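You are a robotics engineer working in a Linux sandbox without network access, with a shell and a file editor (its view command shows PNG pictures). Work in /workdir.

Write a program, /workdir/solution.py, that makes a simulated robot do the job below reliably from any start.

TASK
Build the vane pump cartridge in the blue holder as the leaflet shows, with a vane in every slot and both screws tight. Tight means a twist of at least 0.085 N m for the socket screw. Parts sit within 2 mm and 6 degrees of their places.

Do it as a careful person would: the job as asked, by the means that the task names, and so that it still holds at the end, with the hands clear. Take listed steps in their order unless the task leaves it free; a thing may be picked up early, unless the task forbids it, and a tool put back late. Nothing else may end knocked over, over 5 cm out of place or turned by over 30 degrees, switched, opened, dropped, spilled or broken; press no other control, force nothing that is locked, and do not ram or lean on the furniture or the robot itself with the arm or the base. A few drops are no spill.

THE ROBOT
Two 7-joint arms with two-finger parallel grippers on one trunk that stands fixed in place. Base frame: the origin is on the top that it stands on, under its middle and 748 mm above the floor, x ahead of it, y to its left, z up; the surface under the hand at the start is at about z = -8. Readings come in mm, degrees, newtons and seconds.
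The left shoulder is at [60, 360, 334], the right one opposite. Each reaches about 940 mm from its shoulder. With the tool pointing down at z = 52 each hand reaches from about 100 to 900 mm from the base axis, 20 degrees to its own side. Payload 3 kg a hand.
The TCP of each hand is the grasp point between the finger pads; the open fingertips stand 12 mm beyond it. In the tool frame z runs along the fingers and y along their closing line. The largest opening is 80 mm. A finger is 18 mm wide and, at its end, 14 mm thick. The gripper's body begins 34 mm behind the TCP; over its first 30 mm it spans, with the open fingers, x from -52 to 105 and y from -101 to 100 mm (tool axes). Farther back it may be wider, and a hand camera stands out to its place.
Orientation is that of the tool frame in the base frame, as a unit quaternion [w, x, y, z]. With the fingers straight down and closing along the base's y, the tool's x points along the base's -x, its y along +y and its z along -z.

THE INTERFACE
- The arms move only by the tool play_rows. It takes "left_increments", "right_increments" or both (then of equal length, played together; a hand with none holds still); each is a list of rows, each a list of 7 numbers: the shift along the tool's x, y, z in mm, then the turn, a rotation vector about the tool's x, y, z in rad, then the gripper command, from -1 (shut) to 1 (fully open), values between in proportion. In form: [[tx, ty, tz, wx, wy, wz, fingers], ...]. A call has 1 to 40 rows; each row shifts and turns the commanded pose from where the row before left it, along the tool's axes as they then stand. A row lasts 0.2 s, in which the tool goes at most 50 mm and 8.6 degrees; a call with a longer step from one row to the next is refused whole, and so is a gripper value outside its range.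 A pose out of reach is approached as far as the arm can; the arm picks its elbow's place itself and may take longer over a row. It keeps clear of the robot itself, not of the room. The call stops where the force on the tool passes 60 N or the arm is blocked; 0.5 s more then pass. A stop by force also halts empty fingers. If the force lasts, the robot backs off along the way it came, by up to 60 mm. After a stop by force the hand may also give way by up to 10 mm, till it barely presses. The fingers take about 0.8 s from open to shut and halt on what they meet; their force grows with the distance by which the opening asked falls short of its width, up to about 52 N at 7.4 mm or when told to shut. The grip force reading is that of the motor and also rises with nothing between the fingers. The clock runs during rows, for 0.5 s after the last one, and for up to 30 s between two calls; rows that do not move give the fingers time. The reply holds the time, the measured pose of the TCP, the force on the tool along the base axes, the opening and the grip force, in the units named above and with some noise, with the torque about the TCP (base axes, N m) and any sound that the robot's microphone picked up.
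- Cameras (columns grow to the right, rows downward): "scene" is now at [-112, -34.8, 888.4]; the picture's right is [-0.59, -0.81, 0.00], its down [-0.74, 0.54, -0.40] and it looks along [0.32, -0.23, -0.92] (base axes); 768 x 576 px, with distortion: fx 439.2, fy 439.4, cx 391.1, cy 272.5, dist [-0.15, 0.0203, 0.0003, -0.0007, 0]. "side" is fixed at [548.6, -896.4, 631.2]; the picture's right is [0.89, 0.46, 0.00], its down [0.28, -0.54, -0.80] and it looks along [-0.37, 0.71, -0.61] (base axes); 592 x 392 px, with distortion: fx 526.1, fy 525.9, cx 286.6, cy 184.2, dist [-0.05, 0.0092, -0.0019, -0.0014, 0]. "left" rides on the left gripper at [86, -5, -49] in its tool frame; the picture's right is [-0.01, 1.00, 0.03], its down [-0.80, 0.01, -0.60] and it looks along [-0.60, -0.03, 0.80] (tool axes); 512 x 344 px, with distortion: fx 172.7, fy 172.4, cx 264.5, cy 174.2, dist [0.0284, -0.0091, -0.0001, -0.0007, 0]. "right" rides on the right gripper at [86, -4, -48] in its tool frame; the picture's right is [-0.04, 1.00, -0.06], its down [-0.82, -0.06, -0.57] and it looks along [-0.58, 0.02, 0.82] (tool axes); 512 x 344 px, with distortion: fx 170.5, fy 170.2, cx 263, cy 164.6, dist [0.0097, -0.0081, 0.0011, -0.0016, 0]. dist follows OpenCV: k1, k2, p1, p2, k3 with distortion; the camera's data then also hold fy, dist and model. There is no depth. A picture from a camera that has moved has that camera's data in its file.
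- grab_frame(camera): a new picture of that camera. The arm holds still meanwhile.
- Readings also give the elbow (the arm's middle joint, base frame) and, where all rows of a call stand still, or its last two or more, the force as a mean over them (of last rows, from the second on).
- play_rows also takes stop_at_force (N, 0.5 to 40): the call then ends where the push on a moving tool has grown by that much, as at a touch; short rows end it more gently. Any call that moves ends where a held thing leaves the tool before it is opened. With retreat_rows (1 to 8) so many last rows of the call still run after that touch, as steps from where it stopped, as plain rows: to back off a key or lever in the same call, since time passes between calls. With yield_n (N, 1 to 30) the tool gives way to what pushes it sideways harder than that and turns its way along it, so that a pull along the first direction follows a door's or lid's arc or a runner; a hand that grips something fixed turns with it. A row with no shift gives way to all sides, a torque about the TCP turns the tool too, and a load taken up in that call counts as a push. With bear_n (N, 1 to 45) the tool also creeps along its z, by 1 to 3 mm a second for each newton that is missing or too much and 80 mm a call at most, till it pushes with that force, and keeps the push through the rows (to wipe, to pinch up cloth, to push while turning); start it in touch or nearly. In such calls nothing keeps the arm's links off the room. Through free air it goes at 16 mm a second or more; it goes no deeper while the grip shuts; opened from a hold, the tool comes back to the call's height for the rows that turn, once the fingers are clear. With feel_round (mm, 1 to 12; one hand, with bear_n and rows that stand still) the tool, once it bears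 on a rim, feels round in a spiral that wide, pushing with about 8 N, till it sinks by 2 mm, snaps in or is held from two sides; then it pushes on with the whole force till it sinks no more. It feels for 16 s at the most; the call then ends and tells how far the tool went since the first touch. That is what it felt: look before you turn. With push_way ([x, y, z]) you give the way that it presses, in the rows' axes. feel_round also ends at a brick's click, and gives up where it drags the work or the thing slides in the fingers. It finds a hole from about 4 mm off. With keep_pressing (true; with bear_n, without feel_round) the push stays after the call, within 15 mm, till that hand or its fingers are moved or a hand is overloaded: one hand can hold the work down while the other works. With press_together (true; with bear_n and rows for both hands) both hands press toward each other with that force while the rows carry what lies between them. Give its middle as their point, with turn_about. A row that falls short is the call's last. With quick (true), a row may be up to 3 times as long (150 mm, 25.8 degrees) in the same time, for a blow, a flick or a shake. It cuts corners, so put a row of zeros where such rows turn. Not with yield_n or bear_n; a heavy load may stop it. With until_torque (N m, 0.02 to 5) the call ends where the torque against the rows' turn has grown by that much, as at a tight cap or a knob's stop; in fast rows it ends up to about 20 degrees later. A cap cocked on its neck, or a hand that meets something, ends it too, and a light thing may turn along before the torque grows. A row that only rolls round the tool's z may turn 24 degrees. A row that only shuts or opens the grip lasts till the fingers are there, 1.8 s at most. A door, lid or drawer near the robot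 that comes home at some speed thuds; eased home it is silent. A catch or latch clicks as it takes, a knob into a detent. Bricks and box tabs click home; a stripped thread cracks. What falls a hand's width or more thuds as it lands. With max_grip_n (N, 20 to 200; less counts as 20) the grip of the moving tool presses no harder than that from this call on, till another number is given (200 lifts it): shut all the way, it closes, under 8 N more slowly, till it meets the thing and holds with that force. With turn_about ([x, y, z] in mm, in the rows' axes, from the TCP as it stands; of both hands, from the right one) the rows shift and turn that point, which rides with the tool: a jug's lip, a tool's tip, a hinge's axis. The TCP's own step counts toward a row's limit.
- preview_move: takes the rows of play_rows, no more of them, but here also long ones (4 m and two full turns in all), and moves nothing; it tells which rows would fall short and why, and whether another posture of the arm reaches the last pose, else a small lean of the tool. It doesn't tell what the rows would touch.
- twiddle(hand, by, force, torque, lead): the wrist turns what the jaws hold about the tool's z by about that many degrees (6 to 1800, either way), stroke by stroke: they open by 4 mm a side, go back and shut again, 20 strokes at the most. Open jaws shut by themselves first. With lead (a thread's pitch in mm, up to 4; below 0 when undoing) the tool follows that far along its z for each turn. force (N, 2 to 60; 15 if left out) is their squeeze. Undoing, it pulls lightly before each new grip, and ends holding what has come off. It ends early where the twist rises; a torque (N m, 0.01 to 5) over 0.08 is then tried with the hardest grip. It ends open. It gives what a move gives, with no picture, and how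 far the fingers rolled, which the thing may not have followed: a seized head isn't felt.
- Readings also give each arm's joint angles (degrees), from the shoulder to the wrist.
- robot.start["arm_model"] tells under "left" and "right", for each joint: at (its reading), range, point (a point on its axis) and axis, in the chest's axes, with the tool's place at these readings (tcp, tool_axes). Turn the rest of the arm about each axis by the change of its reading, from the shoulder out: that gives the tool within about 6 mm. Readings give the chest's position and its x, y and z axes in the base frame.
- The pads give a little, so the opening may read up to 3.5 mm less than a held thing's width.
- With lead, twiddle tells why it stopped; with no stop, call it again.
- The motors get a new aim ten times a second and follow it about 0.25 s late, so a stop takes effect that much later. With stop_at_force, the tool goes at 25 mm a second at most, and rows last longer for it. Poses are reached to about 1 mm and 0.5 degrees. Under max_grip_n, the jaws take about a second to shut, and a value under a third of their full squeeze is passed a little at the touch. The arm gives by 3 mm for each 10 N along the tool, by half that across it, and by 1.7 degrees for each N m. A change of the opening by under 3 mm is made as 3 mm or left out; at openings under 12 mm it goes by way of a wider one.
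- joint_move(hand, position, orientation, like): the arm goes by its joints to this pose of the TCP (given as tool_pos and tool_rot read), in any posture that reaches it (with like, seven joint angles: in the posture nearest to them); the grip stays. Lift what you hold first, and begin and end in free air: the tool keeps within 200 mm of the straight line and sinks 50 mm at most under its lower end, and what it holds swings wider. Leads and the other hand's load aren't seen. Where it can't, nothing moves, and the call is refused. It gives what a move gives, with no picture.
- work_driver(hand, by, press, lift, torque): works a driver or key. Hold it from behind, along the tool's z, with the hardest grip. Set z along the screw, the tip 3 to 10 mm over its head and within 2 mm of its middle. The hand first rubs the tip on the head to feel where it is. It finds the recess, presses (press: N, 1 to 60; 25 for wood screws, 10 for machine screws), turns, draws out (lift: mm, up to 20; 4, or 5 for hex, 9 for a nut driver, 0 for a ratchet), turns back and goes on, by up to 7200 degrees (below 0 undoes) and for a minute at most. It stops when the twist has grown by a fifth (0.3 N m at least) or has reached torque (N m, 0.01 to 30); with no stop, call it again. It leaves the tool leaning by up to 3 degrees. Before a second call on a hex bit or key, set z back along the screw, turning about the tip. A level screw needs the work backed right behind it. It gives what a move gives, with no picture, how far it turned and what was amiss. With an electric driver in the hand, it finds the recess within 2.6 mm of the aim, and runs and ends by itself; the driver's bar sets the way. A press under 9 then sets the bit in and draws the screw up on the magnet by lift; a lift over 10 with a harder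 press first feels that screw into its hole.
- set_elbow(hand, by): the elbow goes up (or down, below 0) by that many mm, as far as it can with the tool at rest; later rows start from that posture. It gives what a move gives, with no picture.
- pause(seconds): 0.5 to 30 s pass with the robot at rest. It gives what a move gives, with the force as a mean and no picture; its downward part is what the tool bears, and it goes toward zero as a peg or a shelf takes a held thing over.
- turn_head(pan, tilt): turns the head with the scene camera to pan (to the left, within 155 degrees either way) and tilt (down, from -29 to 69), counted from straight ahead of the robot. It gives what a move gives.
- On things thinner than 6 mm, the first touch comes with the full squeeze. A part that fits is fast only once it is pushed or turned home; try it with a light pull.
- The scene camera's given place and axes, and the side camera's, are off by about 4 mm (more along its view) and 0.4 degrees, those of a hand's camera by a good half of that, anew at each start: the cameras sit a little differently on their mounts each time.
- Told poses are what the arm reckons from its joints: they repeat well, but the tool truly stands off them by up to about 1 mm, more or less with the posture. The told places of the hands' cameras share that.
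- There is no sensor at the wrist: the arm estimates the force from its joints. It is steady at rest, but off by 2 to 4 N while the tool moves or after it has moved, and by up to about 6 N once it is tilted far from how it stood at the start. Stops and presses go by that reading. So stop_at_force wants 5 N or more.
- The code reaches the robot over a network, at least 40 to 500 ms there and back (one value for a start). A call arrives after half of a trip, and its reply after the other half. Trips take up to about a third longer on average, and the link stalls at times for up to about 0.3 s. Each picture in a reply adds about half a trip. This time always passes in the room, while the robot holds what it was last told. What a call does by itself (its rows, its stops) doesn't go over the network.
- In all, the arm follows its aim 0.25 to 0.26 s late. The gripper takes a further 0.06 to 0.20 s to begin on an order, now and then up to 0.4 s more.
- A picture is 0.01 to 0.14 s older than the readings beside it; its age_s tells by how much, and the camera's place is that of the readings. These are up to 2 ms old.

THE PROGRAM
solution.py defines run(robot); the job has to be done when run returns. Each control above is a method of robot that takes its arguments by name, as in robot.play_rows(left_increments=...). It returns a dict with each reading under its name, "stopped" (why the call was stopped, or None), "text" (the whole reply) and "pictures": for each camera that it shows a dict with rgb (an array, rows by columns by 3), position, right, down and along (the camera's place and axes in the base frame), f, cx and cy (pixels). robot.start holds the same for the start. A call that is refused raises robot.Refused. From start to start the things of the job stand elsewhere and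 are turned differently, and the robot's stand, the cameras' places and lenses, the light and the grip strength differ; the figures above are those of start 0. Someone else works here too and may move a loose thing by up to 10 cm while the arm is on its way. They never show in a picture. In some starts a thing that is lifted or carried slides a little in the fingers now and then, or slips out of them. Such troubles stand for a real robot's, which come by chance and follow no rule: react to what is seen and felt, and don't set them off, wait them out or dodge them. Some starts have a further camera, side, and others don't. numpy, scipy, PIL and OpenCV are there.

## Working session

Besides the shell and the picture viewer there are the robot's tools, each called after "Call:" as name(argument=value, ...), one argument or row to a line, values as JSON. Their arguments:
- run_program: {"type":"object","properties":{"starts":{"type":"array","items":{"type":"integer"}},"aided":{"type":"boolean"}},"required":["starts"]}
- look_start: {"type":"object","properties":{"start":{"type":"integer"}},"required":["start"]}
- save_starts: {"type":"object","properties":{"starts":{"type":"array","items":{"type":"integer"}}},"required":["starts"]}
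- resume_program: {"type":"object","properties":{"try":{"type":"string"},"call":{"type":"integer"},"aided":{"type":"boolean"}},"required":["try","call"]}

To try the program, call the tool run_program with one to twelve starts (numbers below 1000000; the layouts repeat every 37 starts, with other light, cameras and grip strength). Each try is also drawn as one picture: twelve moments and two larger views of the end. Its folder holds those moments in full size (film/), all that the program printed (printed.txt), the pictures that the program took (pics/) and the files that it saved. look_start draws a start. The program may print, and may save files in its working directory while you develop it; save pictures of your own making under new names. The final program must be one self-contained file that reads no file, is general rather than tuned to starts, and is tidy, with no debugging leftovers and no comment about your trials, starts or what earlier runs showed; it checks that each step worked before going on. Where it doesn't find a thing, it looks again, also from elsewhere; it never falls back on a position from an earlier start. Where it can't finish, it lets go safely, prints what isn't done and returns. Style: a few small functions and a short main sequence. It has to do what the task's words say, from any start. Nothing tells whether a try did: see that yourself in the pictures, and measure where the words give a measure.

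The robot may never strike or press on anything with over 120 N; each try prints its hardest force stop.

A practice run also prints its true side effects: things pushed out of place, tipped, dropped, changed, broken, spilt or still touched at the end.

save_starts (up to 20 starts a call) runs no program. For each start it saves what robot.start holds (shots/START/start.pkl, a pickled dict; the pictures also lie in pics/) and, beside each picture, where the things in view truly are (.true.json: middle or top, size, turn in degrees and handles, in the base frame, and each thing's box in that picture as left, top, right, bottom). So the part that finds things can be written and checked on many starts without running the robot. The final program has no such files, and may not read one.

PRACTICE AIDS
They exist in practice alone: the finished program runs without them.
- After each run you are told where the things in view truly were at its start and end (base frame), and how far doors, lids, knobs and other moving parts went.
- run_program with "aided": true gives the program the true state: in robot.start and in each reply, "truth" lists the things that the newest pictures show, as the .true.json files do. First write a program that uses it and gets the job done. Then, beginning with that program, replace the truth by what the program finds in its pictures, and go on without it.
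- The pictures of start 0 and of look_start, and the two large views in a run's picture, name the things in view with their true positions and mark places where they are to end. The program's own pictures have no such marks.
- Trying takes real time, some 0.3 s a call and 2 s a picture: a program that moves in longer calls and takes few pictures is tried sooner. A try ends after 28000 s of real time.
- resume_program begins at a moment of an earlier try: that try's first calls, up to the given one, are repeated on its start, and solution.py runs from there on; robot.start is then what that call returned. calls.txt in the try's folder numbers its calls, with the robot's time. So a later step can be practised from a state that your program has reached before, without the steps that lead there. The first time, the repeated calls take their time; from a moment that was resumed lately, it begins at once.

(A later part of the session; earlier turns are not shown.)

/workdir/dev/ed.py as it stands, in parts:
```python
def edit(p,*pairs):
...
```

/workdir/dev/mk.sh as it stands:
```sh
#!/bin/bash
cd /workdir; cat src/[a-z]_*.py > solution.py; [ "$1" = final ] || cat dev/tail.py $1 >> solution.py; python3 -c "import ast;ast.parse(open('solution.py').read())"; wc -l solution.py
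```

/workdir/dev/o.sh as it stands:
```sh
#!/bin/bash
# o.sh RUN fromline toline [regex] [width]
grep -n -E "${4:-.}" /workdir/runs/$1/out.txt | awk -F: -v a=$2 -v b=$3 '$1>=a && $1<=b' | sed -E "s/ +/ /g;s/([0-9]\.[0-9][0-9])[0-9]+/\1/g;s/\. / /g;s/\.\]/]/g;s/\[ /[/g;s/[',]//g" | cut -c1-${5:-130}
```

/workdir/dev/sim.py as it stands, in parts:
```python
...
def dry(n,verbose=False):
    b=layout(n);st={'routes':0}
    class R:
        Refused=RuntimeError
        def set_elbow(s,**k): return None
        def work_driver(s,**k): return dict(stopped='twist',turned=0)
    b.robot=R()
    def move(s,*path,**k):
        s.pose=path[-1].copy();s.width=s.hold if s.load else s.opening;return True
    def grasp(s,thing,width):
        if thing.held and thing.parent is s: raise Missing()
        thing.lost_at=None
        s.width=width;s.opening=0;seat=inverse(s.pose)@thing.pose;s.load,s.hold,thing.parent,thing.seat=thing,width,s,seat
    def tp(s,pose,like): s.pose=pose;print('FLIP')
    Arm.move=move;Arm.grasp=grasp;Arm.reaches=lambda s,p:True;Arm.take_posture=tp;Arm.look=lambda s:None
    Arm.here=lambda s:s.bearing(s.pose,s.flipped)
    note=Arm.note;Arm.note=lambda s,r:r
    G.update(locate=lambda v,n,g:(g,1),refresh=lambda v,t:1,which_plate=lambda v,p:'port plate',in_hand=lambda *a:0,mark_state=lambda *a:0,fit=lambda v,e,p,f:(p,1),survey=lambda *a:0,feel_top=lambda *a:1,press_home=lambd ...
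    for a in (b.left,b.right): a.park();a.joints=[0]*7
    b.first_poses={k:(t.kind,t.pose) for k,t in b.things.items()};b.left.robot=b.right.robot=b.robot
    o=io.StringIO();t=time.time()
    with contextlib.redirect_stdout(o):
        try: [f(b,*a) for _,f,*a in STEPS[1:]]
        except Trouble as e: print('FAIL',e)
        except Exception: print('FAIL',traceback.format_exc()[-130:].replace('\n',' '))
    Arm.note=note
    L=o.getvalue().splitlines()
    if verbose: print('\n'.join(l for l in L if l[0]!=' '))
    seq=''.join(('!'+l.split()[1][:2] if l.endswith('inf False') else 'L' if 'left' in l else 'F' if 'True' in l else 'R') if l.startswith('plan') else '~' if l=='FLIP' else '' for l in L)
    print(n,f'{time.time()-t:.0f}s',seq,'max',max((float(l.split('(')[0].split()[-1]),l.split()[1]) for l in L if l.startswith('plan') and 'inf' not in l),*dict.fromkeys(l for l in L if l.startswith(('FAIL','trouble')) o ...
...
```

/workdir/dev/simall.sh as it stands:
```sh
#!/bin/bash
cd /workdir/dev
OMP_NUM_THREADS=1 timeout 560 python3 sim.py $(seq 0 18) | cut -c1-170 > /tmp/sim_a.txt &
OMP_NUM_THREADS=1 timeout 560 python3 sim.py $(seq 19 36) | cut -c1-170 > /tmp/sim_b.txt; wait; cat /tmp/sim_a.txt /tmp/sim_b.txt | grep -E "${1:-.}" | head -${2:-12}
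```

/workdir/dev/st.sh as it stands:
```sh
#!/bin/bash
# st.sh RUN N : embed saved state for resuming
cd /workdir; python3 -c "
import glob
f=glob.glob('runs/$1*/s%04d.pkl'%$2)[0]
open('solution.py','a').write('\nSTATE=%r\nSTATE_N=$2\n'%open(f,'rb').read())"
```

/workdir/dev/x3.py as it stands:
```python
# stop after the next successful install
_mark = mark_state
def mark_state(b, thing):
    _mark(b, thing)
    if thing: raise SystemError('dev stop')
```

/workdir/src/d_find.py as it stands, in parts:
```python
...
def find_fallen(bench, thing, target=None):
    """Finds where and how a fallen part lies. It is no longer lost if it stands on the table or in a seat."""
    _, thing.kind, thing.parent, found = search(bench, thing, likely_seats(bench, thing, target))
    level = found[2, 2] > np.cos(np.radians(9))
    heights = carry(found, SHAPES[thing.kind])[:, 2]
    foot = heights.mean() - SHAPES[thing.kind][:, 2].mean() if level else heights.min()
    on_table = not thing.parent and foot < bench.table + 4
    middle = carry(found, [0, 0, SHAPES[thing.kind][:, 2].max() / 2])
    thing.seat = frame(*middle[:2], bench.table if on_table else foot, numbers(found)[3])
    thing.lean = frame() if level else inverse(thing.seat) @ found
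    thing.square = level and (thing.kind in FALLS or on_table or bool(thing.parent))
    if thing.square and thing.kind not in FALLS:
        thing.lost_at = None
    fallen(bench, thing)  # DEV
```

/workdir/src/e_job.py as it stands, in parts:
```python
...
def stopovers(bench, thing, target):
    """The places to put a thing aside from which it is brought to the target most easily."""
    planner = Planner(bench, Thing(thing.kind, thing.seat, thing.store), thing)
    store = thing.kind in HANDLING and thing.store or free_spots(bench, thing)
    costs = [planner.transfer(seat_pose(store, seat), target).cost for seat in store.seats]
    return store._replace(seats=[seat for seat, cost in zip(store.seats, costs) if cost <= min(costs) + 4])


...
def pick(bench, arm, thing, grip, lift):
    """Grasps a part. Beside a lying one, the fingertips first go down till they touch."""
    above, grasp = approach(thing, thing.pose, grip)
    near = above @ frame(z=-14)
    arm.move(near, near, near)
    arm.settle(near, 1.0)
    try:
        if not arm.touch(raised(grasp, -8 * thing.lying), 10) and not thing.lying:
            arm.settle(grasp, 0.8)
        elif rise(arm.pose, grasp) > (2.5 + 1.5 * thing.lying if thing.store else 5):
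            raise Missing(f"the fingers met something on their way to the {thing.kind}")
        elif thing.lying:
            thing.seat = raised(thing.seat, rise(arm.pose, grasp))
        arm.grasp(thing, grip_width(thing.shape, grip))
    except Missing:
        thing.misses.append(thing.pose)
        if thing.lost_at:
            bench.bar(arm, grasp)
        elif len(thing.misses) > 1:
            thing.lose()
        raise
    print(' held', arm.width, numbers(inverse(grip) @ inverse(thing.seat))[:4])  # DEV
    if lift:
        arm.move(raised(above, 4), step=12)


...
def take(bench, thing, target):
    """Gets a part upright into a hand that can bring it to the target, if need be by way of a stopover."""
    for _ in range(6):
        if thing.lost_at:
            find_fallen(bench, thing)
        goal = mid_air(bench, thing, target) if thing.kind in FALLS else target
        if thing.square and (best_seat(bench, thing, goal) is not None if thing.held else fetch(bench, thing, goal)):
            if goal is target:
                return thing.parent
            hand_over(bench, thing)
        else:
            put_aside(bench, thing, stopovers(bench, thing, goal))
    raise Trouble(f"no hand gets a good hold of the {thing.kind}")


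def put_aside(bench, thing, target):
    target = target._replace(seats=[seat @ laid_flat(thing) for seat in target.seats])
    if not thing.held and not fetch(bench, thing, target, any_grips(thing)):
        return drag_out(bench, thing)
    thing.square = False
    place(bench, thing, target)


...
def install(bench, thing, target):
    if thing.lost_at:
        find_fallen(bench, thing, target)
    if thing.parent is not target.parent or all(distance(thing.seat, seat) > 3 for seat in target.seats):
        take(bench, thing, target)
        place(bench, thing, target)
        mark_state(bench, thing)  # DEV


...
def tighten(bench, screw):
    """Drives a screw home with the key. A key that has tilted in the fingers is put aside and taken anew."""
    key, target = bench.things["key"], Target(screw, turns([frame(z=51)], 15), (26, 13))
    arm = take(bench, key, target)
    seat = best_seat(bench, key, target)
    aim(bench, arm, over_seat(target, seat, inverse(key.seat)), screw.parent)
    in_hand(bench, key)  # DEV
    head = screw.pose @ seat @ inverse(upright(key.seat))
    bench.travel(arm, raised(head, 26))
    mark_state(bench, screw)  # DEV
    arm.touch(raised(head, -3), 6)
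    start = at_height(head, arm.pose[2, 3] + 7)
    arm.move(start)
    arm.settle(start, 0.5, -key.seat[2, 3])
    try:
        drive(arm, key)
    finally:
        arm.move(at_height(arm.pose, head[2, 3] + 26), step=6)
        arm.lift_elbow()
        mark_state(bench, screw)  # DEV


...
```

Call:
resume_program(
  try="049_start102",
  call=280,
  aided=true,
)

```text
start 102: the program ran to its end; ended at 644 s after 132 calls; force stops 0; side effects: none; picture: runs/051_start102/film.png
truly, at the start (base frame, mm): notched port plate middle [404.0, -259.0, 6.0], turned -110.0 degrees; slotted rotor middle [133.0, 87.0, 11.0], turned 18.0 degrees; cam ring middle [164.0, -39.0, 11.0], turned 76.0 degrees; hubbed pressure plate middle [377.0, -92.0, 12.0], turned 78.0 degrees; vane middle [132.0, -160.0, 16.0], turned -165.0 degrees; vane middle [142.0, -195.0, 16.0], turned -165.0 degrees; vane middle [151.0, -230.0, 16.0], turned -165.0 degrees; vane middle [161.0, -265.0, 16.0], turned -165.0 degrees; vane middle [167.0, -151.0, 16.0], turned -165.0 degrees; vane middle [176.0, -186.0, 16.0], turned 16.0 degrees; vane middle [186.0, -220.0, 16.0], turned -165.0 degrees; vane middle [195.0, -255.0, 16.0], turned -165.0 degrees; dowel pin middle [272.0, -309.0, 27.0], turned -103.0 degrees; dowel pin middle [291.0, -338.0, 27.0], turned 17.0 degrees; socket screw middle [309.0, -367.0, 29.0], turned 163.0 degrees; socket screw middle [327.0, -396.0, 29.0], turned 157.0 degrees
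truly, at the end (base frame, mm): notched port plate middle [261.0, -160.0, 18.0], turned -95.0 degrees; slotted rotor middle [261.0, -159.0, 37.0], turned 85.0 degrees; cam ring middle [262.0, -160.0, 37.0], turned 85.0 degrees; hubbed pressure plate middle [377.0, -92.0, 12.0], turned 78.0 degrees; vane middle [170.0, -83.0, 16.0], turned 159.0 degrees; vane middle [157.0, -116.0, 16.0], turned 159.0 degrees; vane middle [276.0, -155.0, 37.0], turned -163.0 degrees; vane middle [203.0, -96.0, 16.0], turned -21.0 degrees; vane middle [191.0, -130.0, 16.0], turned 159.0 degrees; vane middle [257.0, -146.0, 37.0], turned -73.0 degrees; dowel pin middle [246.0, -140.0, 34.0], turned -98.0 degrees; dowel pin middle [277.0, -180.0, 34.0], turned 146.0 degrees; socket screw middle [309.0, -366.0, 29.0], turned 163.0 degrees; socket screw middle [327.0, -395.0, 29.0], turned 157.0 degrees; vane block middle [180.0, -107.0, 6.0], turned -111.0 degrees; pin block middle [311.0, -370.0, 12.0], turned -58.0 degrees
```

```bash
cd /workdir; dev/o.sh 051_start102 1 60 . 170
```

```text
1: leads (206 -189 0.32) (220 -251 0.17) (118 -195 0.16) (132 -253 0.17) (146 -81 0.17)
2:#291#295#298#302 spot (1.45 flat vane 187 -194 0 20 -2 0) (0.79 vane 187 -179 12 -24 2 -7) (0.78 vane 235 -161 51 66 -5 -4)
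3: trust 1.43
4:FALLEN flat vane 302 [187 -194 0 20] sq err [-1 1 -0] 90
5: leads (206 -189 0.32) (220 -251 0.17) (108 -165 0.15) (118 -197 0.15) (132 -253 0.16)
6:#313#316#319#323 spot (1.51 flat vane 187 -193 0 20 -1 0) (0.85 vane 188 -179 13 -21 1 -4) (0.7 vane 192 -188 0 18 -3 -3)
7: trust 1.48
8:FALLEN flat vane 323 [187 -193 0 20] sq err [-1 0 -0] 90
9:plan flat vane inf False
10:plan flat vane inf False
11:drag 3.9 (left False array([-7.1 -4.3 15.2 -135.5 -1.2 0 ]) array([-20  -34.6]))
12: leads (206 -192 0.3) (132 -254 0.16) (220 -252 0.16) (118 -196 0.16) (132 -120 0.15)
13:#338#341#344#347 spot (1.35 vane on edge 188 -208 1 -18 -2 0) (1.01 flat vane 188 -205 9 -18 -3 24) (0.85 vane 193 -211 1 -12 -11 -24)
14: trust 1.32
15:FALLEN vane on edge 347 [188 -208 0 -18] sq err [-1 1 0] 90
16:plan vane on edge inf False
17:plan vane on edge 9.7 (left False [6.0 0.0 -164.0 0.0])
18: held 2.0 [0 -1.3 -0 -0.1]
19: leads (320 50 0.92) (206 -190 0.34) (156 72 0.19) (212 -156 0.22) (234 -42 0.13)
20:#369#372#376#379 spot (1.14 vane on edge 320 50 0 -74 0 0) (1.01 flat vane 320 49 1 -74 -2 -38) (0.74 vane 327 46 0 -58 -6 -2)
21: trust 1.94
22:FALLEN vane on edge 379 [320 50 0 -74] sq err [0 0 0] 90
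23:plan vane on edge 1.9 (right False [10.0 -0.0 180.0 0.0])
24: held 2.0 [0.3 0 0.1 -0.2]
25: meet [430 0 181 90 -45 0] [430 22 193 -90 -45 0]
26: taken 2.0 [0.2 -0.3 -26.4 179.9 -0.1 0.2]
27:#403 mark holder 0.54 [0.4 0.1 -0.1]
28: mark rotor 0.8 [0.1 -0.4 0.4]
29: INHAND [-0.3 -0.4 -0.4] 179
30: down 0.16 [0.1 -0.1 19.2 0 ]
31: TRUE 412 [-0.4 0.9] 0.1 180
32:EXC mark_state:1905 < install:1626 < fill_slot:1684 < persist:1604 < fill_slots:1697 < run:1781 < run:1852 SystemError(dev stop)
33:calls 412 cpu 29
```

```bash
cd /workdir; dev/mk.sh dev/x3.py; dev/st.sh 049_start86 402
```

```text
1905 solution.py
```

Call:
resume_program(
  try="049_start86",
  call=402,
  aided=true,
)

```text
start 86: the program ran to its end; ended at 831 s after 131 calls; force stops 0; side effects: none; picture: runs/052_start86/film.png
truly, at the start (base frame, mm): notched port plate middle [153.0, 0.0, 2.0], turned 59.0 degrees; slotted rotor middle [201.0, -268.0, 7.0], turned -31.0 degrees; cam ring middle [-86.0, -77.0, 7.0], turned 135.0 degrees; hubbed pressure plate middle [136.0, -162.0, 8.0], turned 86.0 degrees; vane middle [412.0, -282.0, 12.0], turned -124.0 degrees; vane middle [442.0, -302.0, 12.0], turned -124.0 degrees; vane middle [471.0, -323.0, 12.0], turned -124.0 degrees; vane middle [501.0, -343.0, 12.0], turned -124.0 degrees; vane middle [432.0, -252.0, 12.0], turned -124.0 degrees; vane middle [462.0, -273.0, 12.0], turned -124.0 degrees; vane middle [492.0, -293.0, 12.0], turned -124.0 degrees; vane middle [521.0, -313.0, 12.0], turned -124.0 degrees; dowel pin middle [475.0, -78.0, 23.0], turned 156.0 degrees; dowel pin middle [489.0, -109.0, 23.0], turned 11.0 degrees; socket screw middle [502.0, -141.0, 26.0], turned -59.0 degrees; socket screw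 middle [516.0, -172.0, 26.0], turned 47.0 degrees
truly, at the end (base frame, mm): notched port plate middle [309.0, -152.0, 14.0], turned -41.0 degrees; slotted rotor middle [309.0, -152.0, 33.0], turned -41.0 degrees; cam ring middle [309.0, -151.0, 33.0], turned 138.0 degrees; hubbed pressure plate middle [136.0, -162.0, 8.0], turned 86.0 degrees; vane middle [296.0, -158.0, 33.0], turned -153.0 degrees; vane middle [304.0, -166.0, 33.0], turned -108.0 degrees; vane middle [322.0, -145.0, 33.0], turned -153.0 degrees; vane middle [470.0, -368.0, 12.0], turned -128.0 degrees; vane middle [295.0, -147.0, 33.0], turned 162.0 degrees; vane middle [315.0, -164.0, 33.0], turned -63.0 degrees; vane middle [303.0, -139.0, 33.0], turned -63.0 degrees; vane middle [314.0, -138.0, 33.0], turned -108.0 degrees; dowel pin middle [334.0, -151.0, 30.0], turned 103.0 degrees; dowel pin middle [283.0, -152.0, 30.0], turned -83.0 degrees; socket screw middle [502.0, -140.0, 26.0], turned -59.0 degrees; socket screw middle [516.0, -172.0, 26.0], turned 47.0 degrees
```

```bash
cd /workdir; dev/o.sh 052_start86 1 60 . 170; dev/simall.sh "FAIL|trouble" 20
```

```text
1: leads (260 -151 0.17) (306 -113 0.16) (364 -291 0.26) (146 -149 0.17) (420 -225 0.19)
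2:#412#416#419#422 spot (1.03 flat vane 264 -145 11 -93 -1 3) (0.55 flat vane 288 -152 63 39 0 5) (0.52 vane 272 -135 28 83 -5 1)
3:#425#428#431#434 spot (0.57 vane on edge 298 -136 63 -68 4 3) (0.54 flat vane 295 -138 63 -60 7 -14) (0.54 vane 323 -137 62 -60 -9 -3)
4:#438#441#445#449 spot (0.59 vane on edge 379 -280 12 50 0 -15) (0.55 vane on edge 368 -293 11 50 0 -9) (0.54 vane 375 -295 11 55 -7 3)
5: trust 1.24
6:FALLEN flat vane 449 [264 -145 11 -93] sq err [0 -0 1] 90
7: leads (260 -151 0.15) (364 -291 0.25) (298 -115 0.13) (146 -149 0.15) (420 -225 0.19)
8:#458#461#464#467 spot (1.19 flat vane 264 -145 11 -93 -1 3) (0.72 vane 259 -152 14 -65 20 -2) (0.59 flat vane 288 -152 63 40 -1 6)
9: trust 1.38
10:FALLEN flat vane 467 [264 -145 11 -93] sq err [-0 -0 1] 90
11:plan flat vane inf False
12:plan flat vane 6.8 (left False [-0.0 -4.0 -92.0 4.0])
13: held 22.5 [0.3 0 0 0.4]
14: leads (295 52 0.98) (365 -290 0.25) (275 -148 0.16) (419 -226 0.18) (307 -114 0.13)
15:#488#491#494#497 spot (1.66 flat vane 295 50 0 0 0 -2) (0.57 vane 294 50 0 89 0 2) (0.43 vane on edge 293 49 -3 0 1 -11)
16: trust 2.46
17:FALLEN flat vane 497 [295 50 0 0] sq err [0 -1 1] 90
18:plan flat vane 2.1 (right False [10.0 -0.0 180.0 0.0])
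19: held 8.8 [0.4 -0.1 -0 0.2]
20: meet [430 -70 177 90 -45 0] [430 -45 187 -0 -0 -45]
21: taken 2.0 [0.3 0.1 -26.4 -180 -0 -0 ]
22:#522 mark holder 0.44 [-0.1 -0.6 -0.2]
23: mark rotor 0.83 [-0.2 -0.3 -3.3]
24: INHAND [-0.4 -0.6 0.4] 180
25: down 0.16 [0.4 0.1 18.2 -0.2]
26: TRUE 533 [-0.6 0.2] 0.2 180
27:EXC mark_state:1905 < install:1626 < fill_slot:1684 < persist:1604 < fill_slots:1697 < run:1781 < run:1852 SystemError(dev stop)
28:calls 533 cpu 28
0 0s L max (6.8, 'port') FAIL in place   File "<string>", line 1544, in seated TypeError: dry.<locals>.<lambda>() takes 4 positional arguments but 5 were given 
1 0s L max (5.1, 'port') FAIL in place   File "<string>", line 1544, in seated TypeError: dry.<locals>.<lambda>() takes 4 positional arguments but 5 were given 
2 0s R max (8.8, 'port') FAIL in place   File "<string>", line 1544, in seated TypeError: dry.<locals>.<lambda>() takes 4 positional arguments but 5 were given 
3 0s L max (8.2, 'port') FAIL in place   File "<string>", line 1544, in seated TypeError: dry.<locals>.<lambda>() takes 4 positional arguments but 5 were given 
4 0s R max (5.0, 'port') FAIL in place   File "<string>", line 1544, in seated TypeError: dry.<locals>.<lambda>() takes 4 positional arguments but 5 were given 
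5 0s L max (5.3, 'port') FAIL in place   File "<string>", line 1544, in seated TypeError: dry.<locals>.<lambda>() takes 4 positional arguments but 5 were given 
6 0s R max (5.1, 'port') FAIL in place   File "<string>", line 1544, in seated TypeError: dry.<locals>.<lambda>() takes 4 positional arguments but 5 were given 
7 1s L max (11.4, 'port') FAIL in place   File "<string>", line 1544, in seated TypeError: dry.<locals>.<lambda>() takes 4 positional arguments but 5 were given 
8 0s R max (5.8, 'port') FAIL in place   File "<string>", line 1544, in seated TypeError: dry.<locals>.<lambda>() takes 4 positional arguments but 5 were given 
9 0s L max (6.5, 'port') FAIL in place   File "<string>", line 1544, in seated TypeError: dry.<locals>.<lambda>() takes 4 positional arguments but 5 were given 
10 0s R max (9.3, 'port') FAIL in place   File "<string>", line 1544, in seated TypeError: dry.<locals>.<lambda>() takes 4 positional arguments but 5 were given 
11 0s L max (7.2, 'port') FAIL in place   File "<string>", line 1544, in seated TypeError: dry.<locals>.<lambda>() takes 4 positional arguments but 5 were given 
12 0s L max (7.9, 'port') FAIL in place   File "<string>", line 1544, in seated TypeError: dry.<locals>.<lambda>() takes 4 positional arguments but 5 were given 
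13 0s R max (6.2, 'port') FAIL in place   File "<string>", line 1544, in seated TypeError: dry.<locals>.<lambda>() takes 4 positional arguments but 5 were given 
14 0s L max (5.2, 'port') FAIL in place   File "<string>", line 1544, in seated TypeError: dry.<locals>.<lambda>() takes 4 positional arguments but 5 were given 
15 0s L max (7.6, 'port') FAIL in place   File "<string>", line 1544, in seated TypeError: dry.<locals>.<lambda>() takes 4 positional arguments but 5 were given 
16 0s L max (5.2, 'port') FAIL in place   File "<string>", line 1544, in seated TypeError: dry.<locals>.<lambda>() takes 4 positional arguments but 5 were given 
17 0s L max (8.9, 'port') FAIL in place   File "<string>", line 1544, in seated TypeError: dry.<locals>.<lambda>() takes 4 positional arguments but 5 were given 
18 0s L max (8.1, 'port') FAIL in place   File "<string>", line 1544, in seated TypeError: dry.<locals>.<lambda>() takes 4 positional arguments but 5 were given 
19 0s L max (7.7, 'port') FAIL in place   File "<string>", line 1544, in seated TypeError: dry.<locals>.<lambda>() takes 4 positional arguments but 5 were given 
```

```bash
cd /workdir/dev && cat > e1.py <<'E'
from ed import edit
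edit('dev/sim.py',('fit=lambda v,e,p,f:(p,1)','fit=lambda v,e,p,*a:(p,1)'))
edit('src/e_job.py',
('''    for _ in range(6):
        if thing.lost_at:
            find_fallen(bench, thing)
        goal''','''    for _ in range(8):
        goal'''),
('''            put_aside(bench, thing, stopovers(bench, thing, goal))
''','''            put_aside(bench, thing, stopovers(bench, thing, goal))
            find_fallen(bench, thing)
'''),
('''    if thing.lost_at:
        find_fallen(bench, thing, target)
''','''    find_fallen(bench, thing, target)
'''),
('''    arm = take(bench, key, target)
''','''    find_fallen(bench, key)
    arm = take(bench, key, target)
'''))
edit('src/d_find.py',
('''    """Finds where and how a fallen part lies. It is no longer lost if it stands on the table or in a seat."""
''','''    """Finds where and how a part lies, if it is lost. It is no longer so if it stands on the table or in a seat."""
    if not thing.lost_at:
        return
'''))
E
python3 e1.py; cd ..; dev/simall.sh "FAIL|trouble" 20; cat /tmp/sim_?.txt | wc -l; dev/mk.sh
```

```text
56
1901 solution.py
```

Call:
run_program(
  starts=[113,114,116,117,119,120,121,122,124,125,129,145],
  aided=true,
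)

```text
start 113: the program ran to its end; ended at 1717 s after 698 calls; force stops 0; side effects: none; picture: runs/053_start113/film.png
truly, at the start (base frame, mm): notched port plate middle [325.0, 318.0, -3.0], turned -130.0 degrees; slotted rotor middle [251.0, 133.0, 2.0], turned 165.0 degrees; cam ring middle [212.0, -64.0, 2.0], turned -16.0 degrees; hubbed pressure plate middle [332.0, 76.0, 3.0], turned -51.0 degrees; vane middle [213.0, -169.0, 7.0], turned -134.0 degrees; vane middle [239.0, -194.0, 7.0], turned -134.0 degrees; vane middle [265.0, -218.0, 7.0], turned 50.0 degrees; vane middle [291.0, -243.0, 7.0], turned -134.0 degrees; vane middle [238.0, -143.0, 7.0], turned -134.0 degrees; vane middle [264.0, -168.0, 7.0], turned -134.0 degrees; vane middle [290.0, -192.0, 7.0], turned 46.0 degrees; vane middle [316.0, -217.0, 7.0], turned -134.0 degrees; dowel pin middle [465.0, -101.0, 18.0], turned 109.0 degrees; dowel pin middle [455.0, -134.0, 18.0], turned 75.0 degrees; socket screw middle [446.0, -167.0, 21.0], turned 77.0 degrees; socket screw middle [437.0, -199.0, 21.0], turned 38.0 degrees
truly, at the end (base frame, mm): notched port plate middle [310.0, -22.0, 9.0], turned -88.0 degrees; slotted rotor middle [310.0, -22.0, 28.0], turned 93.0 degrees; cam ring middle [310.0, -22.0, 28.0], turned -88.0 degrees; hubbed pressure plate middle [310.0, -22.0, 53.0], turned -88.0 degrees; vane middle [317.0, -35.0, 28.0], turned -66.0 degrees; vane middle [297.0, -28.0, 28.0], turned -156.0 degrees; vane middle [315.0, -9.0, 28.0], turned 69.0 degrees; vane middle [326.0, -28.0, 28.0], turned 160.0 degrees; vane middle [297.0, -17.0, 28.0], turned 160.0 degrees; vane middle [305.0, -9.0, 28.0], turned -65.0 degrees; vane middle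 [306.0, -35.0, 28.0], turned 70.0 degrees; vane middle [323.0, -16.0, 28.0], turned -156.0 degrees; dowel pin middle [328.0, -40.0, 25.0], turned 142.0 degrees; dowel pin middle [293.0, -4.0, 25.0], turned 122.0 degrees; socket screw middle [311.0, -46.0, 33.0], turned 78.0 degrees; socket screw middle [310.0, 3.0, 33.0], turned 27.0 degrees

start 114: the program ran to its end; ended at 824 s after 568 calls; force stops 0; side effects: none; picture: runs/053_start114/film.png
truly, at the start (base frame, mm): notched port plate middle [204.0, -241.0, 5.0], turned -173.0 degrees; slotted rotor middle [154.0, 117.0, 10.0], turned 0.0 degrees; cam ring middle [148.0, -41.0, 10.0], turned -98.0 degrees; hubbed pressure plate middle [30.0, 171.0, 11.0], turned -151.0 degrees; vane middle [281.0, -256.0, 15.0], turned -171.0 degrees; vane middle [287.0, -292.0, 15.0], turned -171.0 degrees; vane middle [292.0, -328.0, 15.0], turned -171.0 degrees; vane middle [298.0, -363.0, 15.0], turned -171.0 degrees; vane middle [316.0, -251.0, 15.0], turned -171.0 degrees; vane middle [322.0, -286.0, 15.0], turned -171.0 degrees; vane middle [328.0, -322.0, 15.0], turned -171.0 degrees; vane middle [333.0, -357.0, 15.0], turned -171.0 degrees; dowel pin middle [418.0, -168.0, 26.0], turned -57.0 degrees; dowel pin middle [442.0, -192.0, 26.0], turned -60.0 degrees; socket screw middle [466.0, -216.0, 29.0], turned 30.0 degrees; socket screw middle [491.0, -240.0, 29.0], turned -171.0 degrees
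truly, at the end (base frame, mm): notched port plate middle [232.0, -114.0, 17.0], turned -45.0 degrees; slotted rotor middle [232.0, -113.0, 36.0], turned -45.0 degrees; cam ring middle [232.0, -114.0, 36.0], turned 135.0 degrees; hubbed pressure plate middle [30.0, 171.0, 11.0], turned -151.0 degrees; vane middle [280.0, -269.0, 15.0], turned -122.0 degrees; vane middle [345.0, -14.0, 10.0], turned -90.0 degrees; vane middle [345.0, -28.0, 11.0], turned -90.0 degrees; vane middle [247.0, -107.0, 36.0], turned -157.0 degrees; vane middle [297.0, -237.0, 15.0], turned -122.0 degrees; vane middle [328.0, -256.0, 15.0], turned -122.0 degrees; vane middle [227.0, -100.0, 36.0], turned -67.0 degrees; vane middle [227.0, -126.0, 36.0], turned -112.0 degrees; dowel pin middle [207.0, -113.0, 33.0], turned -102.0 degrees; dowel pin middle [257.0, -115.0, 33.0], turned -150.0 degrees; socket screw middle [467.0, -216.0, 29.0], turned 30.0 degrees; socket screw middle [491.0, -240.0, 29.0], turned -171.0 degrees

start 116: the program ran to its end; ended at 763 s after 643 calls; force stops 0; side effects: none; picture: runs/053_start116/film.png
truly, at the start (base frame, mm): notched port plate middle [239.0, -244.0, 4.0], turned 163.0 degrees; slotted rotor middle [189.0, 125.0, 9.0], turned 160.0 degrees; cam ring middle [351.0, -5.0, 9.0], turned -2.0 degrees; hubbed pressure plate middle [180.0, -62.0, 10.0], turned -105.0 degrees; vane middle [372.0, -268.0, 14.0], turned -156.0 degrees; vane middle [387.0, -301.0, 14.0], turned -156.0 degrees; vane middle [401.0, -334.0, 14.0], turned -156.0 degrees; vane middle [416.0, -367.0, 14.0], turned -156.0 degrees; vane middle [405.0, -254.0, 14.0], turned -156.0 degrees; vane middle [420.0, -287.0, 14.0], turned -156.0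 degrees; vane middle [434.0, -320.0, 14.0], turned -156.0 degrees; vane middle [449.0, -352.0, 14.0], turned -156.0 degrees; dowel pin middle [434.0, -185.0, 25.0], turned 0.0 degrees; dowel pin middle [465.0, -200.0, 25.0], turned -23.0 degrees; socket screw middle [495.0, -215.0, 28.0], turned -45.0 degrees; socket screw middle [526.0, -230.0, 28.0], turned 175.0 degrees
truly, at the end (base frame, mm): notched port plate middle [293.0, -146.0, 16.0], turned -43.0 degrees; slotted rotor middle [293.0, -146.0, 35.0], turned 45.0 degrees; cam ring middle [293.0, -146.0, 35.0], turned -42.0 degrees; hubbed pressure plate middle [180.0, -62.0, 10.0], turned -105.0 degrees; vane middle [372.0, -267.0, 14.0], turned -157.0 degrees; vane middle [287.0, -161.0, 35.0], turned -111.0 degrees; vane middle [299.0, -159.0, 35.0], turned -66.0 degrees; vane middle [307.0, -140.0, 35.0], turned -155.0 degrees; vane middle [405.0, -253.0, 14.0], turned -157.0 degrees; vane middle [280.0, -152.0, 35.0], turned -156.0 degrees; vane middle [288.0, -133.0, 35.0], turned -65.0 degrees; vane middle [299.0, -132.0, 35.0], turned -110.0 degrees; dowel pin middle [268.0, -146.0, 32.0], turned -17.0 degrees; dowel pin middle [318.0, -146.0, 32.0], turned -42.0 degrees; socket screw middle [495.0, -215.0, 28.0], turned -46.0 degrees; socket screw middle [525.0, -229.0, 28.0], turned 175.0 degrees

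start 117: the program ran to its end; ended at 1392 s after 544 calls; force stops 0; side effects: none; picture: runs/053_start117/film.png
truly, at the start (base frame, mm): notched port plate middle [282.0, 209.0, -1.0], turned -136.0 degrees; slotted rotor middle [147.0, -47.0, 4.0], turned 48.0 degrees; cam ring middle [387.0, 164.0, 4.0], turned 24.0 degrees; hubbed pressure plate middle [154.0, 214.0, 5.0], turned -83.0 degrees; vane middle [211.0, -86.0, 9.0], turned -175.0 degrees; vane middle [214.0, -122.0, 9.0], turned -175.0 degrees; vane middle [217.0, -158.0, 9.0], turned -175.0 degrees; vane middle [220.0, -193.0, 9.0], turned 4.0 degrees; vane middle [246.0, -83.0, 9.0], turned -175.0 degrees; vane middle [250.0, -118.0, 9.0], turned 5.0 degrees; vane middle [253.0, -154.0, 9.0], turned -175.0 degrees; vane middle [256.0, -190.0, 9.0], turned -175.0 degrees; dowel pin middle [355.0, -73.0, 20.0], turned -54.0 degrees; dowel pin middle [375.0, -101.0, 20.0], turned -76.0 degrees; socket screw middle [395.0, -128.0, 23.0], turned 144.0 degrees; socket screw middle [415.0, -155.0, 23.0], turned -5.0 degrees
truly, at the end (base frame, mm): notched port plate middle [299.0, 20.0, 11.0], turned -86.0 degrees; slotted rotor middle [300.0, 20.0, 30.0], turned 95.0 degrees; cam ring middle [300.0, 20.0, 30.0], turned 94.0 degrees; hubbed pressure plate middle [300.0, 20.0, 55.0], turned -86.0 degrees; vane middle [284.0, 25.0, 30.0], turned 162.0 degrees; vane middle [306.0, 8.0, 30.0], turned -63.0 degrees; vane middle [312.0, 26.0, 30.0], turned -153.0 degrees; vane middle [287.0, 13.0, 30.0], turned 27.0 degrees; vane middle [314.0, 15.0, 30.0], turned 162.0 degrees; vane middle [293.0, 32.0, 30.0], turned 117.0 degrees; vane middle [295.0, 7.0, 30.0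], turned -108.0 degrees; vane middle [304.0, 33.0, 30.0], turned -108.0 degrees; socket screw middle [301.0, -5.0, 35.0], turned 97.0 degrees; socket screw middle [298.0, 45.0, 35.0], turned -56.0 degrees

start 119: the program ran to its end; ended at 1103 s after 515 calls; force stops 0; side effects: none; picture: runs/053_start119/film.png
truly, at the start (base frame, mm): notched port plate middle [381.0, 264.0, -2.0], turned -24.0 degrees; slotted rotor middle [420.0, 149.0, 2.0], turned -93.0 degrees; cam ring middle [287.0, 347.0, 3.0], turned -178.0 degrees; hubbed pressure plate middle [232.0, 146.0, 4.0], turned -5.0 degrees; vane middle [183.0, -76.0, 7.0], turned 179.0 degrees; vane middle [181.0, -112.0, 7.0], turned 176.0 degrees; vane middle [179.0, -147.0, 7.0], turned 176.0 degrees; vane middle [176.0, -183.0, 7.0], turned 176.0 degrees; vane middle [219.0, -78.0, 7.0], turned 176.0 degrees; vane middle [217.0, -114.0, 7.0], turned 176.0 degrees; vane middle [215.0, -150.0, 7.0], turned 176.0 degrees; vane middle [212.0, -186.0, 7.0], turned 176.0 degrees; dowel pin middle [310.0, -178.0, 19.0], turned 17.0 degrees; dowel pin middle [334.0, -202.0, 19.0], turned -97.0 degrees; socket screw middle [357.0, -227.0, 21.0], turned 114.0 degrees; socket screw middle [381.0, -251.0, 21.0], turned -45.0 degrees
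truly, at the end (base frame, mm): notched port plate middle [271.0, 22.0, 10.0], turned -92.0 degrees; slotted rotor middle [271.0, 22.0, 28.0], turned -2.0 degrees; cam ring middle [272.0, 22.0, 29.0], turned 88.0 degrees; hubbed pressure plate middle [271.0, 22.0, 54.0], turned 89.0 degrees; vane middle [285.0, 16.0, 28.0], turned -26.0 degrees; vane middle [276.0, 8.0, 28.0], turned -70.0 degrees; vane middle [265.0, 9.0, 28.0], turned -115.0 degrees; vane middle [267.0, 35.0, 28.0], turned -70.0 degrees; vane middle [285.0, 27.0, 28.0], turned -161.0 degrees; vane middle [259.0, 28.0, 28.0], turned 154.0 degrees; vane middle [258.0, 17.0, 28.0], turned -160.0 degrees; vane middle [277.0, 35.0, 28.0], turned -115.0 degrees; dowel pin middle [255.0, 41.0, 26.0], turned 43.0 degrees; dowel pin middle [288.0, 3.0, 26.0], turned 20.0 degrees; socket screw middle [271.0, -3.0, 33.0], turned 55.0 degrees; socket screw middle [273.0, 47.0, 33.0], turned -152.0 degrees

start 120: the program ran to its end; ended at 1332 s after 622 calls; force stops 0; side effects: none; picture: runs/053_start120/film.png
truly, at the start (base frame, mm): notched port plate middle [352.0, -104.0, 3.0], turned 140.0 degrees; slotted rotor middle [113.0, -20.0, 8.0], turned -129.0 degrees; cam ring middle [206.0, -161.0, 8.0], turned -74.0 degrees; hubbed pressure plate middle [287.0, -40.0, 9.0], turned 68.0 degrees; vane middle [382.0, -334.0, 13.0], turned -94.0 degrees; vane middle [418.0, -337.0, 13.0], turned -94.0 degrees; vane middle [454.0, -339.0, 13.0], turned -94.0 degrees; vane middle [490.0, -342.0, 13.0], turned -94.0 degrees; vane middle [385.0, -298.0, 13.0], turned -94.0 degrees; vane middle [421.0, -301.0, 13.0], turned -94.0 degrees; vane middle [457.0, -304.0, 13.0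], turned -94.0 degrees; vane middle [492.0, -306.0, 13.0], turned -94.0 degrees; dowel pin middle [421.0, -142.0, 24.0], turned -30.0 degrees; dowel pin middle [449.0, -161.0, 24.0], turned 44.0 degrees; socket screw middle [477.0, -180.0, 26.0], turned -117.0 degrees; socket screw middle [505.0, -199.0, 26.0], turned -179.0 degrees
truly, at the end (base frame, mm): notched port plate middle [316.0, -195.0, 15.0], turned -38.0 degrees; slotted rotor middle [317.0, -194.0, 34.0], turned -37.0 degrees; cam ring middle [316.0, -195.0, 34.0], turned -37.0 degrees; hubbed pressure plate middle [316.0, -195.0, 59.0], turned 143.0 degrees; vane middle [312.0, -210.0, 34.0], turned -103.0 degrees; vane middle [310.0, -182.0, 34.0], turned -59.0 degrees; vane middle [320.0, -180.0, 34.0], turned -104.0 degrees; vane middle [330.0, -187.0, 34.0], turned -150.0 degrees; vane middle [303.0, -191.0, 34.0], turned 166.0 degrees; vane middle [302.0, -202.0, 34.0], turned -149.0 degrees; vane middle [324.0, -206.0, 34.0], turned -59.0 degrees; vane middle [330.0, -198.0, 34.0], turned 165.0 degrees; dowel pin middle [341.0, -192.0, 31.0], turned -108.0 degrees; dowel pin middle [291.0, -197.0, 31.0], turned -50.0 degrees; socket screw middle [297.0, -179.0, 41.0], turned -35.0 degrees; socket screw middle [336.0, -209.0, 38.0], turned 121.0 degrees

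start 121: the program ran to its end; ended at 1859 s after 714 calls; force stops 0; side effects: none; picture: runs/053_start121/film.png
truly, at the start (base frame, mm): notched port plate middle [96.0, 206.0, -1.0], turned 69.0 degrees; slotted rotor middle [208.0, 232.0, 4.0], turned -17.0 degrees; cam ring middle [249.0, 92.0, 4.0], turned 7.0 degrees; hubbed pressure plate middle [112.0, 53.0, 5.0], turned -170.0 degrees; vane middle [155.0, -131.0, 9.0], turned -170.0 degrees; vane middle [161.0, -167.0, 9.0], turned -170.0 degrees; vane middle [168.0, -202.0, 9.0], turned -171.0 degrees; vane middle [174.0, -238.0, 9.0], turned -170.0 degrees; vane middle [190.0, -125.0, 9.0], turned -169.0 degrees; vane middle [197.0, -160.0, 9.0], turned -170.0 degrees; vane middle [203.0, -196.0, 9.0], turned -170.0 degrees; vane middle [210.0, -231.0, 9.0], turned -170.0 degrees; dowel pin middle [406.0, -192.0, 20.0], turned 27.0 degrees; dowel pin middle [397.0, -225.0, 20.0], turned -82.0 degrees; socket screw middle [388.0, -258.0, 23.0], turned 42.0 degrees; socket screw middle [379.0, -291.0, 23.0], turned 139.0 degrees
truly, at the end (base frame, mm): notched port plate middle [283.0, -55.0, 11.0], turned -97.0 degrees; slotted rotor middle [284.0, -55.0, 30.0], turned -6.0 degrees; cam ring middle [283.0, -55.0, 30.0], turned 83.0 degrees; hubbed pressure plate middle [283.0, -55.0, 55.0], turned -98.0 degrees; vane middle [297.0, -62.0, 30.0], turned -30.0 degrees; vane middle [270.0, -59.0, 30.0], turned -166.0 degrees; vane middle [298.0, -51.0, 30.0], turned -165.0 degrees; vane middle [277.0, -67.0, 30.0], turned -120.0 degrees; vane middle [270.0, -48.0, 30.0], turned -29.0 degrees; vane middle [288.0, -68.0, 30.0], turned -75.0 degrees; vane middle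 [280.0, -41.0, 30.0], turned -76.0 degrees; vane middle [291.0, -43.0, 30.0], turned -120.0 degrees; dowel pin middle [269.0, -34.0, 27.0], turned 83.0 degrees; dowel pin middle [298.0, -75.0, 27.0], turned -142.0 degrees; socket screw middle [281.0, -79.0, 35.0], turned 34.0 degrees; socket screw middle [287.0, -30.0, 35.0], turned 90.0 degrees

start 122: the program ran to its end; ended at 1559 s after 633 calls; force stops 0; side effects: none; picture: runs/053_start122/film.png
truly, at the start (base frame, mm): notched port plate middle [394.0, -50.0, 3.0], turned 13.0 degrees; slotted rotor middle [111.0, -175.0, 8.0], turned 130.0 degrees; cam ring middle [297.0, 7.0, 8.0], turned 155.0 degrees; hubbed pressure plate middle [157.0, 30.0, 9.0], turned 6.0 degrees; vane middle [334.0, -285.0, 13.0], turned -135.0 degrees; vane middle [359.0, -310.0, 13.0], turned -135.0 degrees; vane middle [385.0, -336.0, 13.0], turned -135.0 degrees; vane middle [410.0, -361.0, 13.0], turned -135.0 degrees; vane middle [360.0, -259.0, 13.0], turned -135.0 degrees; vane middle [385.0, -285.0, 13.0], turned -135.0 degrees; vane middle [410.0, -311.0, 13.0], turned -135.0 degrees; vane middle [436.0, -336.0, 13.0], turned 44.0 degrees; dowel pin middle [402.0, -170.0, 24.0], turned -68.0 degrees; dowel pin middle [431.0, -188.0, 24.0], turned -11.0 degrees; socket screw middle [460.0, -206.0, 26.0], turned -2.0 degrees; socket screw middle [488.0, -224.0, 26.0], turned -9.0 degrees
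truly, at the end (base frame, mm): notched port plate middle [270.0, -138.0, 15.0], turned -47.0 degrees; slotted rotor middle [271.0, -138.0, 34.0], turned 43.0 degrees; cam ring middle [270.0, -138.0, 34.0], turned 133.0 degrees; hubbed pressure plate middle [271.0, -138.0, 59.0], turned -47.0 degrees; vane middle [258.0, -132.0, 34.0], turned 155.0 degrees; vane middle [264.0, -151.0, 34.0], turned -115.0 degrees; vane middle [266.0, -125.0, 34.0], turned -70.0 degrees; vane middle [276.0, -125.0, 34.0], turned -115.0 degrees; vane middle [283.0, -143.0, 34.0], turned 155.0 degrees; vane middle [256.0, -143.0, 34.0], turned -160.0 degrees; vane middle [275.0, -151.0, 34.0], turned -70.0 degrees; vane middle [283.0, -133.0, 34.0], turned 20.0 degrees; dowel pin middle [245.0, -136.0, 31.0], turned -167.0 degrees; dowel pin middle [296.0, -140.0, 31.0], turned -23.0 degrees; socket screw middle [254.0, -120.0, 38.0], turned -87.0 degrees; socket screw middle [287.0, -156.0, 38.0], turned 93.0 degrees

start 124: the program ran to its end; ended at 2436 s after 863 calls; force stops 2, the hardest at 72 N; side effects: none; picture: runs/053_start124/film.png
truly, at the start (base frame, mm): notched port plate middle [314.0, 120.0, 1.0], turned -65.0 degrees; slotted rotor middle [53.0, 100.0, 6.0], turned 20.0 degrees; cam ring middle [185.0, 1.0, 6.0], turned -50.0 degrees; hubbed pressure plate middle [452.0, 75.0, 7.0], turned -128.0 degrees; vane middle [149.0, -148.0, 11.0], turned -147.0 degrees; vane middle [169.0, -178.0, 11.0], turned -147.0 degrees; vane middle [188.0, -208.0, 11.0], turned -147.0 degrees; vane middle [208.0, -238.0, 11.0], turned -147.0 degrees; vane middle [179.0, -128.0, 11.0], turned -147.0 degrees; vane middle [199.0, -158.0, 11.0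], turned -147.0 degrees; vane middle [238.0, -219.0, 11.0], turned -147.0 degrees; dowel pin middle [432.0, -150.0, 22.0], turned -24.0 degrees; dowel pin middle [424.0, -183.0, 22.0], turned -21.0 degrees; socket screw middle [416.0, -217.0, 24.0], turned 111.0 degrees; socket screw middle [408.0, -250.0, 24.0], turned 135.0 degrees; leaflet middle [645.0, 11.0, 124.0], turned -85.0 degrees
truly, at the end (base frame, mm): notched port plate middle [303.0, -15.0, 13.0], turned -92.0 degrees; slotted rotor middle [304.0, -15.0, 32.0], turned -91.0 degrees; cam ring middle [304.0, -15.0, 32.0], turned -93.0 degrees; hubbed pressure plate middle [304.0, -15.0, 57.0], turned -93.0 degrees; vane middle [290.0, -9.0, 32.0], turned 157.0 degrees; vane middle [309.0, -28.0, 32.0], turned -69.0 degrees; vane middle [298.0, -28.0, 32.0], turned -114.0 degrees; vane middle [298.0, -2.0, 32.0], turned -69.0 degrees; vane middle [317.0, -21.0, 32.0], turned -24.0 degrees; vane middle [289.0, -21.0, 32.0], turned -159.0 degrees; vane middle [309.0, -2.0, 32.0], turned -114.0 degrees; socket screw middle [303.0, -40.0, 36.0], turned 63.0 degrees; socket screw middle [304.0, 10.0, 36.0], turned 121.0 degrees

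start 125: the program ran to its end; ended at 2146 s after 713 calls; force stops 0; side effects: none; picture: runs/053_start125/film.png
truly, at the start (base frame, mm): notched port plate middle [305.0, -70.0, 2.0], turned -163.0 degrees; slotted rotor middle [162.0, -211.0, 7.0], turned 107.0 degrees; cam ring middle [166.0, 25.0, 7.0], turned 125.0 degrees; hubbed pressure plate middle [218.0, 151.0, 8.0], turned 52.0 degrees; vane middle [198.0, -297.0, 12.0], turned -127.0 degrees; vane middle [227.0, -318.0, 12.0], turned -127.0 degrees; vane middle [256.0, -340.0, 12.0], turned -127.0 degrees; vane middle [285.0, -362.0, 12.0], turned -127.0 degrees; vane middle [220.0, -268.0, 12.0], turned -127.0 degrees; vane middle [249.0, -290.0, 12.0], turned -127.0 degrees; vane middle [277.0, -311.0, 12.0], turned -127.0 degrees; vane middle [306.0, -333.0, 12.0], turned -127.0 degrees; dowel pin middle [348.0, -219.0, 23.0], turned 162.0 degrees; dowel pin middle [377.0, -237.0, 23.0], turned -3.0 degrees; socket screw middle [406.0, -254.0, 26.0], turned -170.0 degrees; socket screw middle [435.0, -272.0, 26.0], turned 35.0 degrees
truly, at the end (base frame, mm): notched port plate middle [225.0, -136.0, 14.0], turned -52.0 degrees; slotted rotor middle [226.0, -136.0, 33.0], turned 38.0 degrees; cam ring middle [226.0, -136.0, 33.0], turned -52.0 degrees; hubbed pressure plate middle [225.0, -136.0, 58.0], turned -52.0 degrees; vane middle [211.0, -140.0, 33.0], turned -164.0 degrees; vane middle [229.0, -149.0, 33.0], turned -74.0 degrees; vane middle [222.0, -122.0, 33.0], turned -74.0 degrees; vane middle [233.0, -123.0, 33.0], turned -118.0 degrees; vane middle [238.0, -142.0, 33.0], turned 150.0 degrees; vane middle [239.0, -132.0, 33.0], turned -164.0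 degrees; vane middle [219.0, -148.0, 33.0], turned -119.0 degrees; vane middle [213.0, -129.0, 33.0], turned 151.0 degrees; socket screw middle [211.0, -116.0, 37.0], turned 119.0 degrees; socket screw middle [241.0, -155.0, 37.0], turned 144.0 degrees

start 129: the program ran to its end; ended at 1919 s after 733 calls; force stops 0; side effects: none; picture: runs/053_start129/film.png
truly, at the start (base frame, mm): notched port plate middle [84.0, -179.0, 2.0], turned 112.0 degrees; slotted rotor middle [350.0, -28.0, 6.0], turned 140.0 degrees; cam ring middle [168.0, 73.0, 7.0], turned 119.0 degrees; hubbed pressure plate middle [418.0, -47.0, 8.0], turned 107.0 degrees; vane middle [175.0, -231.0, 11.0], turned -159.0 degrees; vane middle [188.0, -264.0, 11.0], turned -159.0 degrees; vane middle [201.0, -298.0, 11.0], turned -159.0 degrees; vane middle [213.0, -332.0, 11.0], turned -159.0 degrees; vane middle [208.0, -218.0, 11.0], turned -156.0 degrees; vane middle [221.0, -252.0, 11.0], turned -159.0 degrees; vane middle [234.0, -285.0, 11.0], turned -159.0 degrees; vane middle [247.0, -319.0, 11.0], turned -159.0 degrees; dowel pin middle [443.0, -216.0, 23.0], turned 98.0 degrees; dowel pin middle [438.0, -250.0, 23.0], turned 19.0 degrees; socket screw middle [432.0, -283.0, 25.0], turned -45.0 degrees; socket screw middle [427.0, -317.0, 25.0], turned 55.0 degrees
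truly, at the end (base frame, mm): notched port plate middle [283.0, -133.0, 14.0], turned -89.0 degrees; slotted rotor middle [284.0, -133.0, 32.0], turned -88.0 degrees; cam ring middle [284.0, -133.0, 33.0], turned 91.0 degrees; hubbed pressure plate middle [284.0, -133.0, 58.0], turned 91.0 degrees; vane middle [278.0, -120.0, 32.0], turned -66.0 degrees; vane middle [290.0, -146.0, 32.0], turned -65.0 degrees; vane middle [279.0, -146.0, 32.0], turned -110.0 degrees; vane middle [296.0, -127.0, 32.0], turned -155.0 degrees; vane middle [269.0, -128.0, 32.0], turned 160.0 degrees; vane middle [271.0, -139.0, 32.0], turned -155.0 degrees; vane middle [288.0, -120.0, 32.0], turned -110.0 degrees; vane middle [297.0, -138.0, 32.0], turned 160.0 degrees; dowel pin middle [266.0, -115.0, 30.0], turned 140.0 degrees; dowel pin middle [301.0, -151.0, 30.0], turned 103.0 degrees; socket screw middle [284.0, -157.0, 37.0], turned -89.0 degrees; socket screw middle [283.0, -108.0, 37.0], turned -89.0 degrees

start 145: the program ran to its end; ended at 1348 s after 579 calls; force stops 0; side effects: none; picture: runs/053_start145/film.png
truly, at the start (base frame, mm): notched port plate middle [263.0, -403.0, 4.0], turned 20.0 degrees; slotted rotor middle [138.0, -201.0, 9.0], turned -141.0 degrees; cam ring middle [165.0, -102.0, 9.0], turned 169.0 degrees; hubbed pressure plate middle [241.0, -262.0, 10.0], turned -1.0 degrees; vane middle [367.0, -310.0, 14.0], turned -158.0 degrees; vane middle [380.0, -344.0, 14.0], turned -158.0 degrees; vane middle [394.0, -377.0, 14.0], turned -154.0 degrees; vane middle [407.0, -410.0, 14.0], turned -158.0 degrees; vane middle [400.0, -297.0, 14.0], turned -158.0 degrees; vane middle [414.0, -330.0, 14.0], turned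 -158.0 degrees; vane middle [427.0, -364.0, 14.0], turned 25.0 degrees; vane middle [441.0, -397.0, 14.0], turned -158.0 degrees; dowel pin middle [452.0, -247.0, 25.0], turned 116.0 degrees; dowel pin middle [486.0, -252.0, 25.0], turned 91.0 degrees; socket screw middle [519.0, -256.0, 27.0], turned 35.0 degrees; socket screw middle [553.0, -261.0, 27.0], turned -29.0 degrees
truly, at the end (base frame, mm): notched port plate middle [321.0, -197.0, 16.0], turned -41.0 degrees; slotted rotor middle [322.0, -197.0, 35.0], turned 139.0 degrees; cam ring middle [322.0, -197.0, 35.0], turned 138.0 degrees; hubbed pressure plate middle [322.0, -197.0, 60.0], turned -42.0 degrees; vane middle [308.0, -192.0, 35.0], turned 161.0 degrees; vane middle [317.0, -212.0, 35.0], turned -110.0 degrees; vane middle [335.0, -201.0, 35.0], turned 161.0 degrees; vane middle [326.0, -184.0, 35.0], turned -110.0 degrees; vane middle [309.0, -203.0, 35.0], turned -154.0 degrees; vane middle [328.0, -210.0, 35.0], turned -64.0 degrees; vane middle [316.0, -184.0, 35.0], turned 116.0 degrees; vane middle [334.0, -191.0, 35.0], turned -155.0 degrees; dowel pin middle [347.0, -196.0, 32.0], turned 98.0 degrees; dowel pin middle [297.0, -197.0, 32.0], turned 56.0 degrees; socket screw middle [303.0, -181.0, 44.0], turned -104.0 degrees; socket screw middle [340.0, -213.0, 39.0], turned -117.0 degrees
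```

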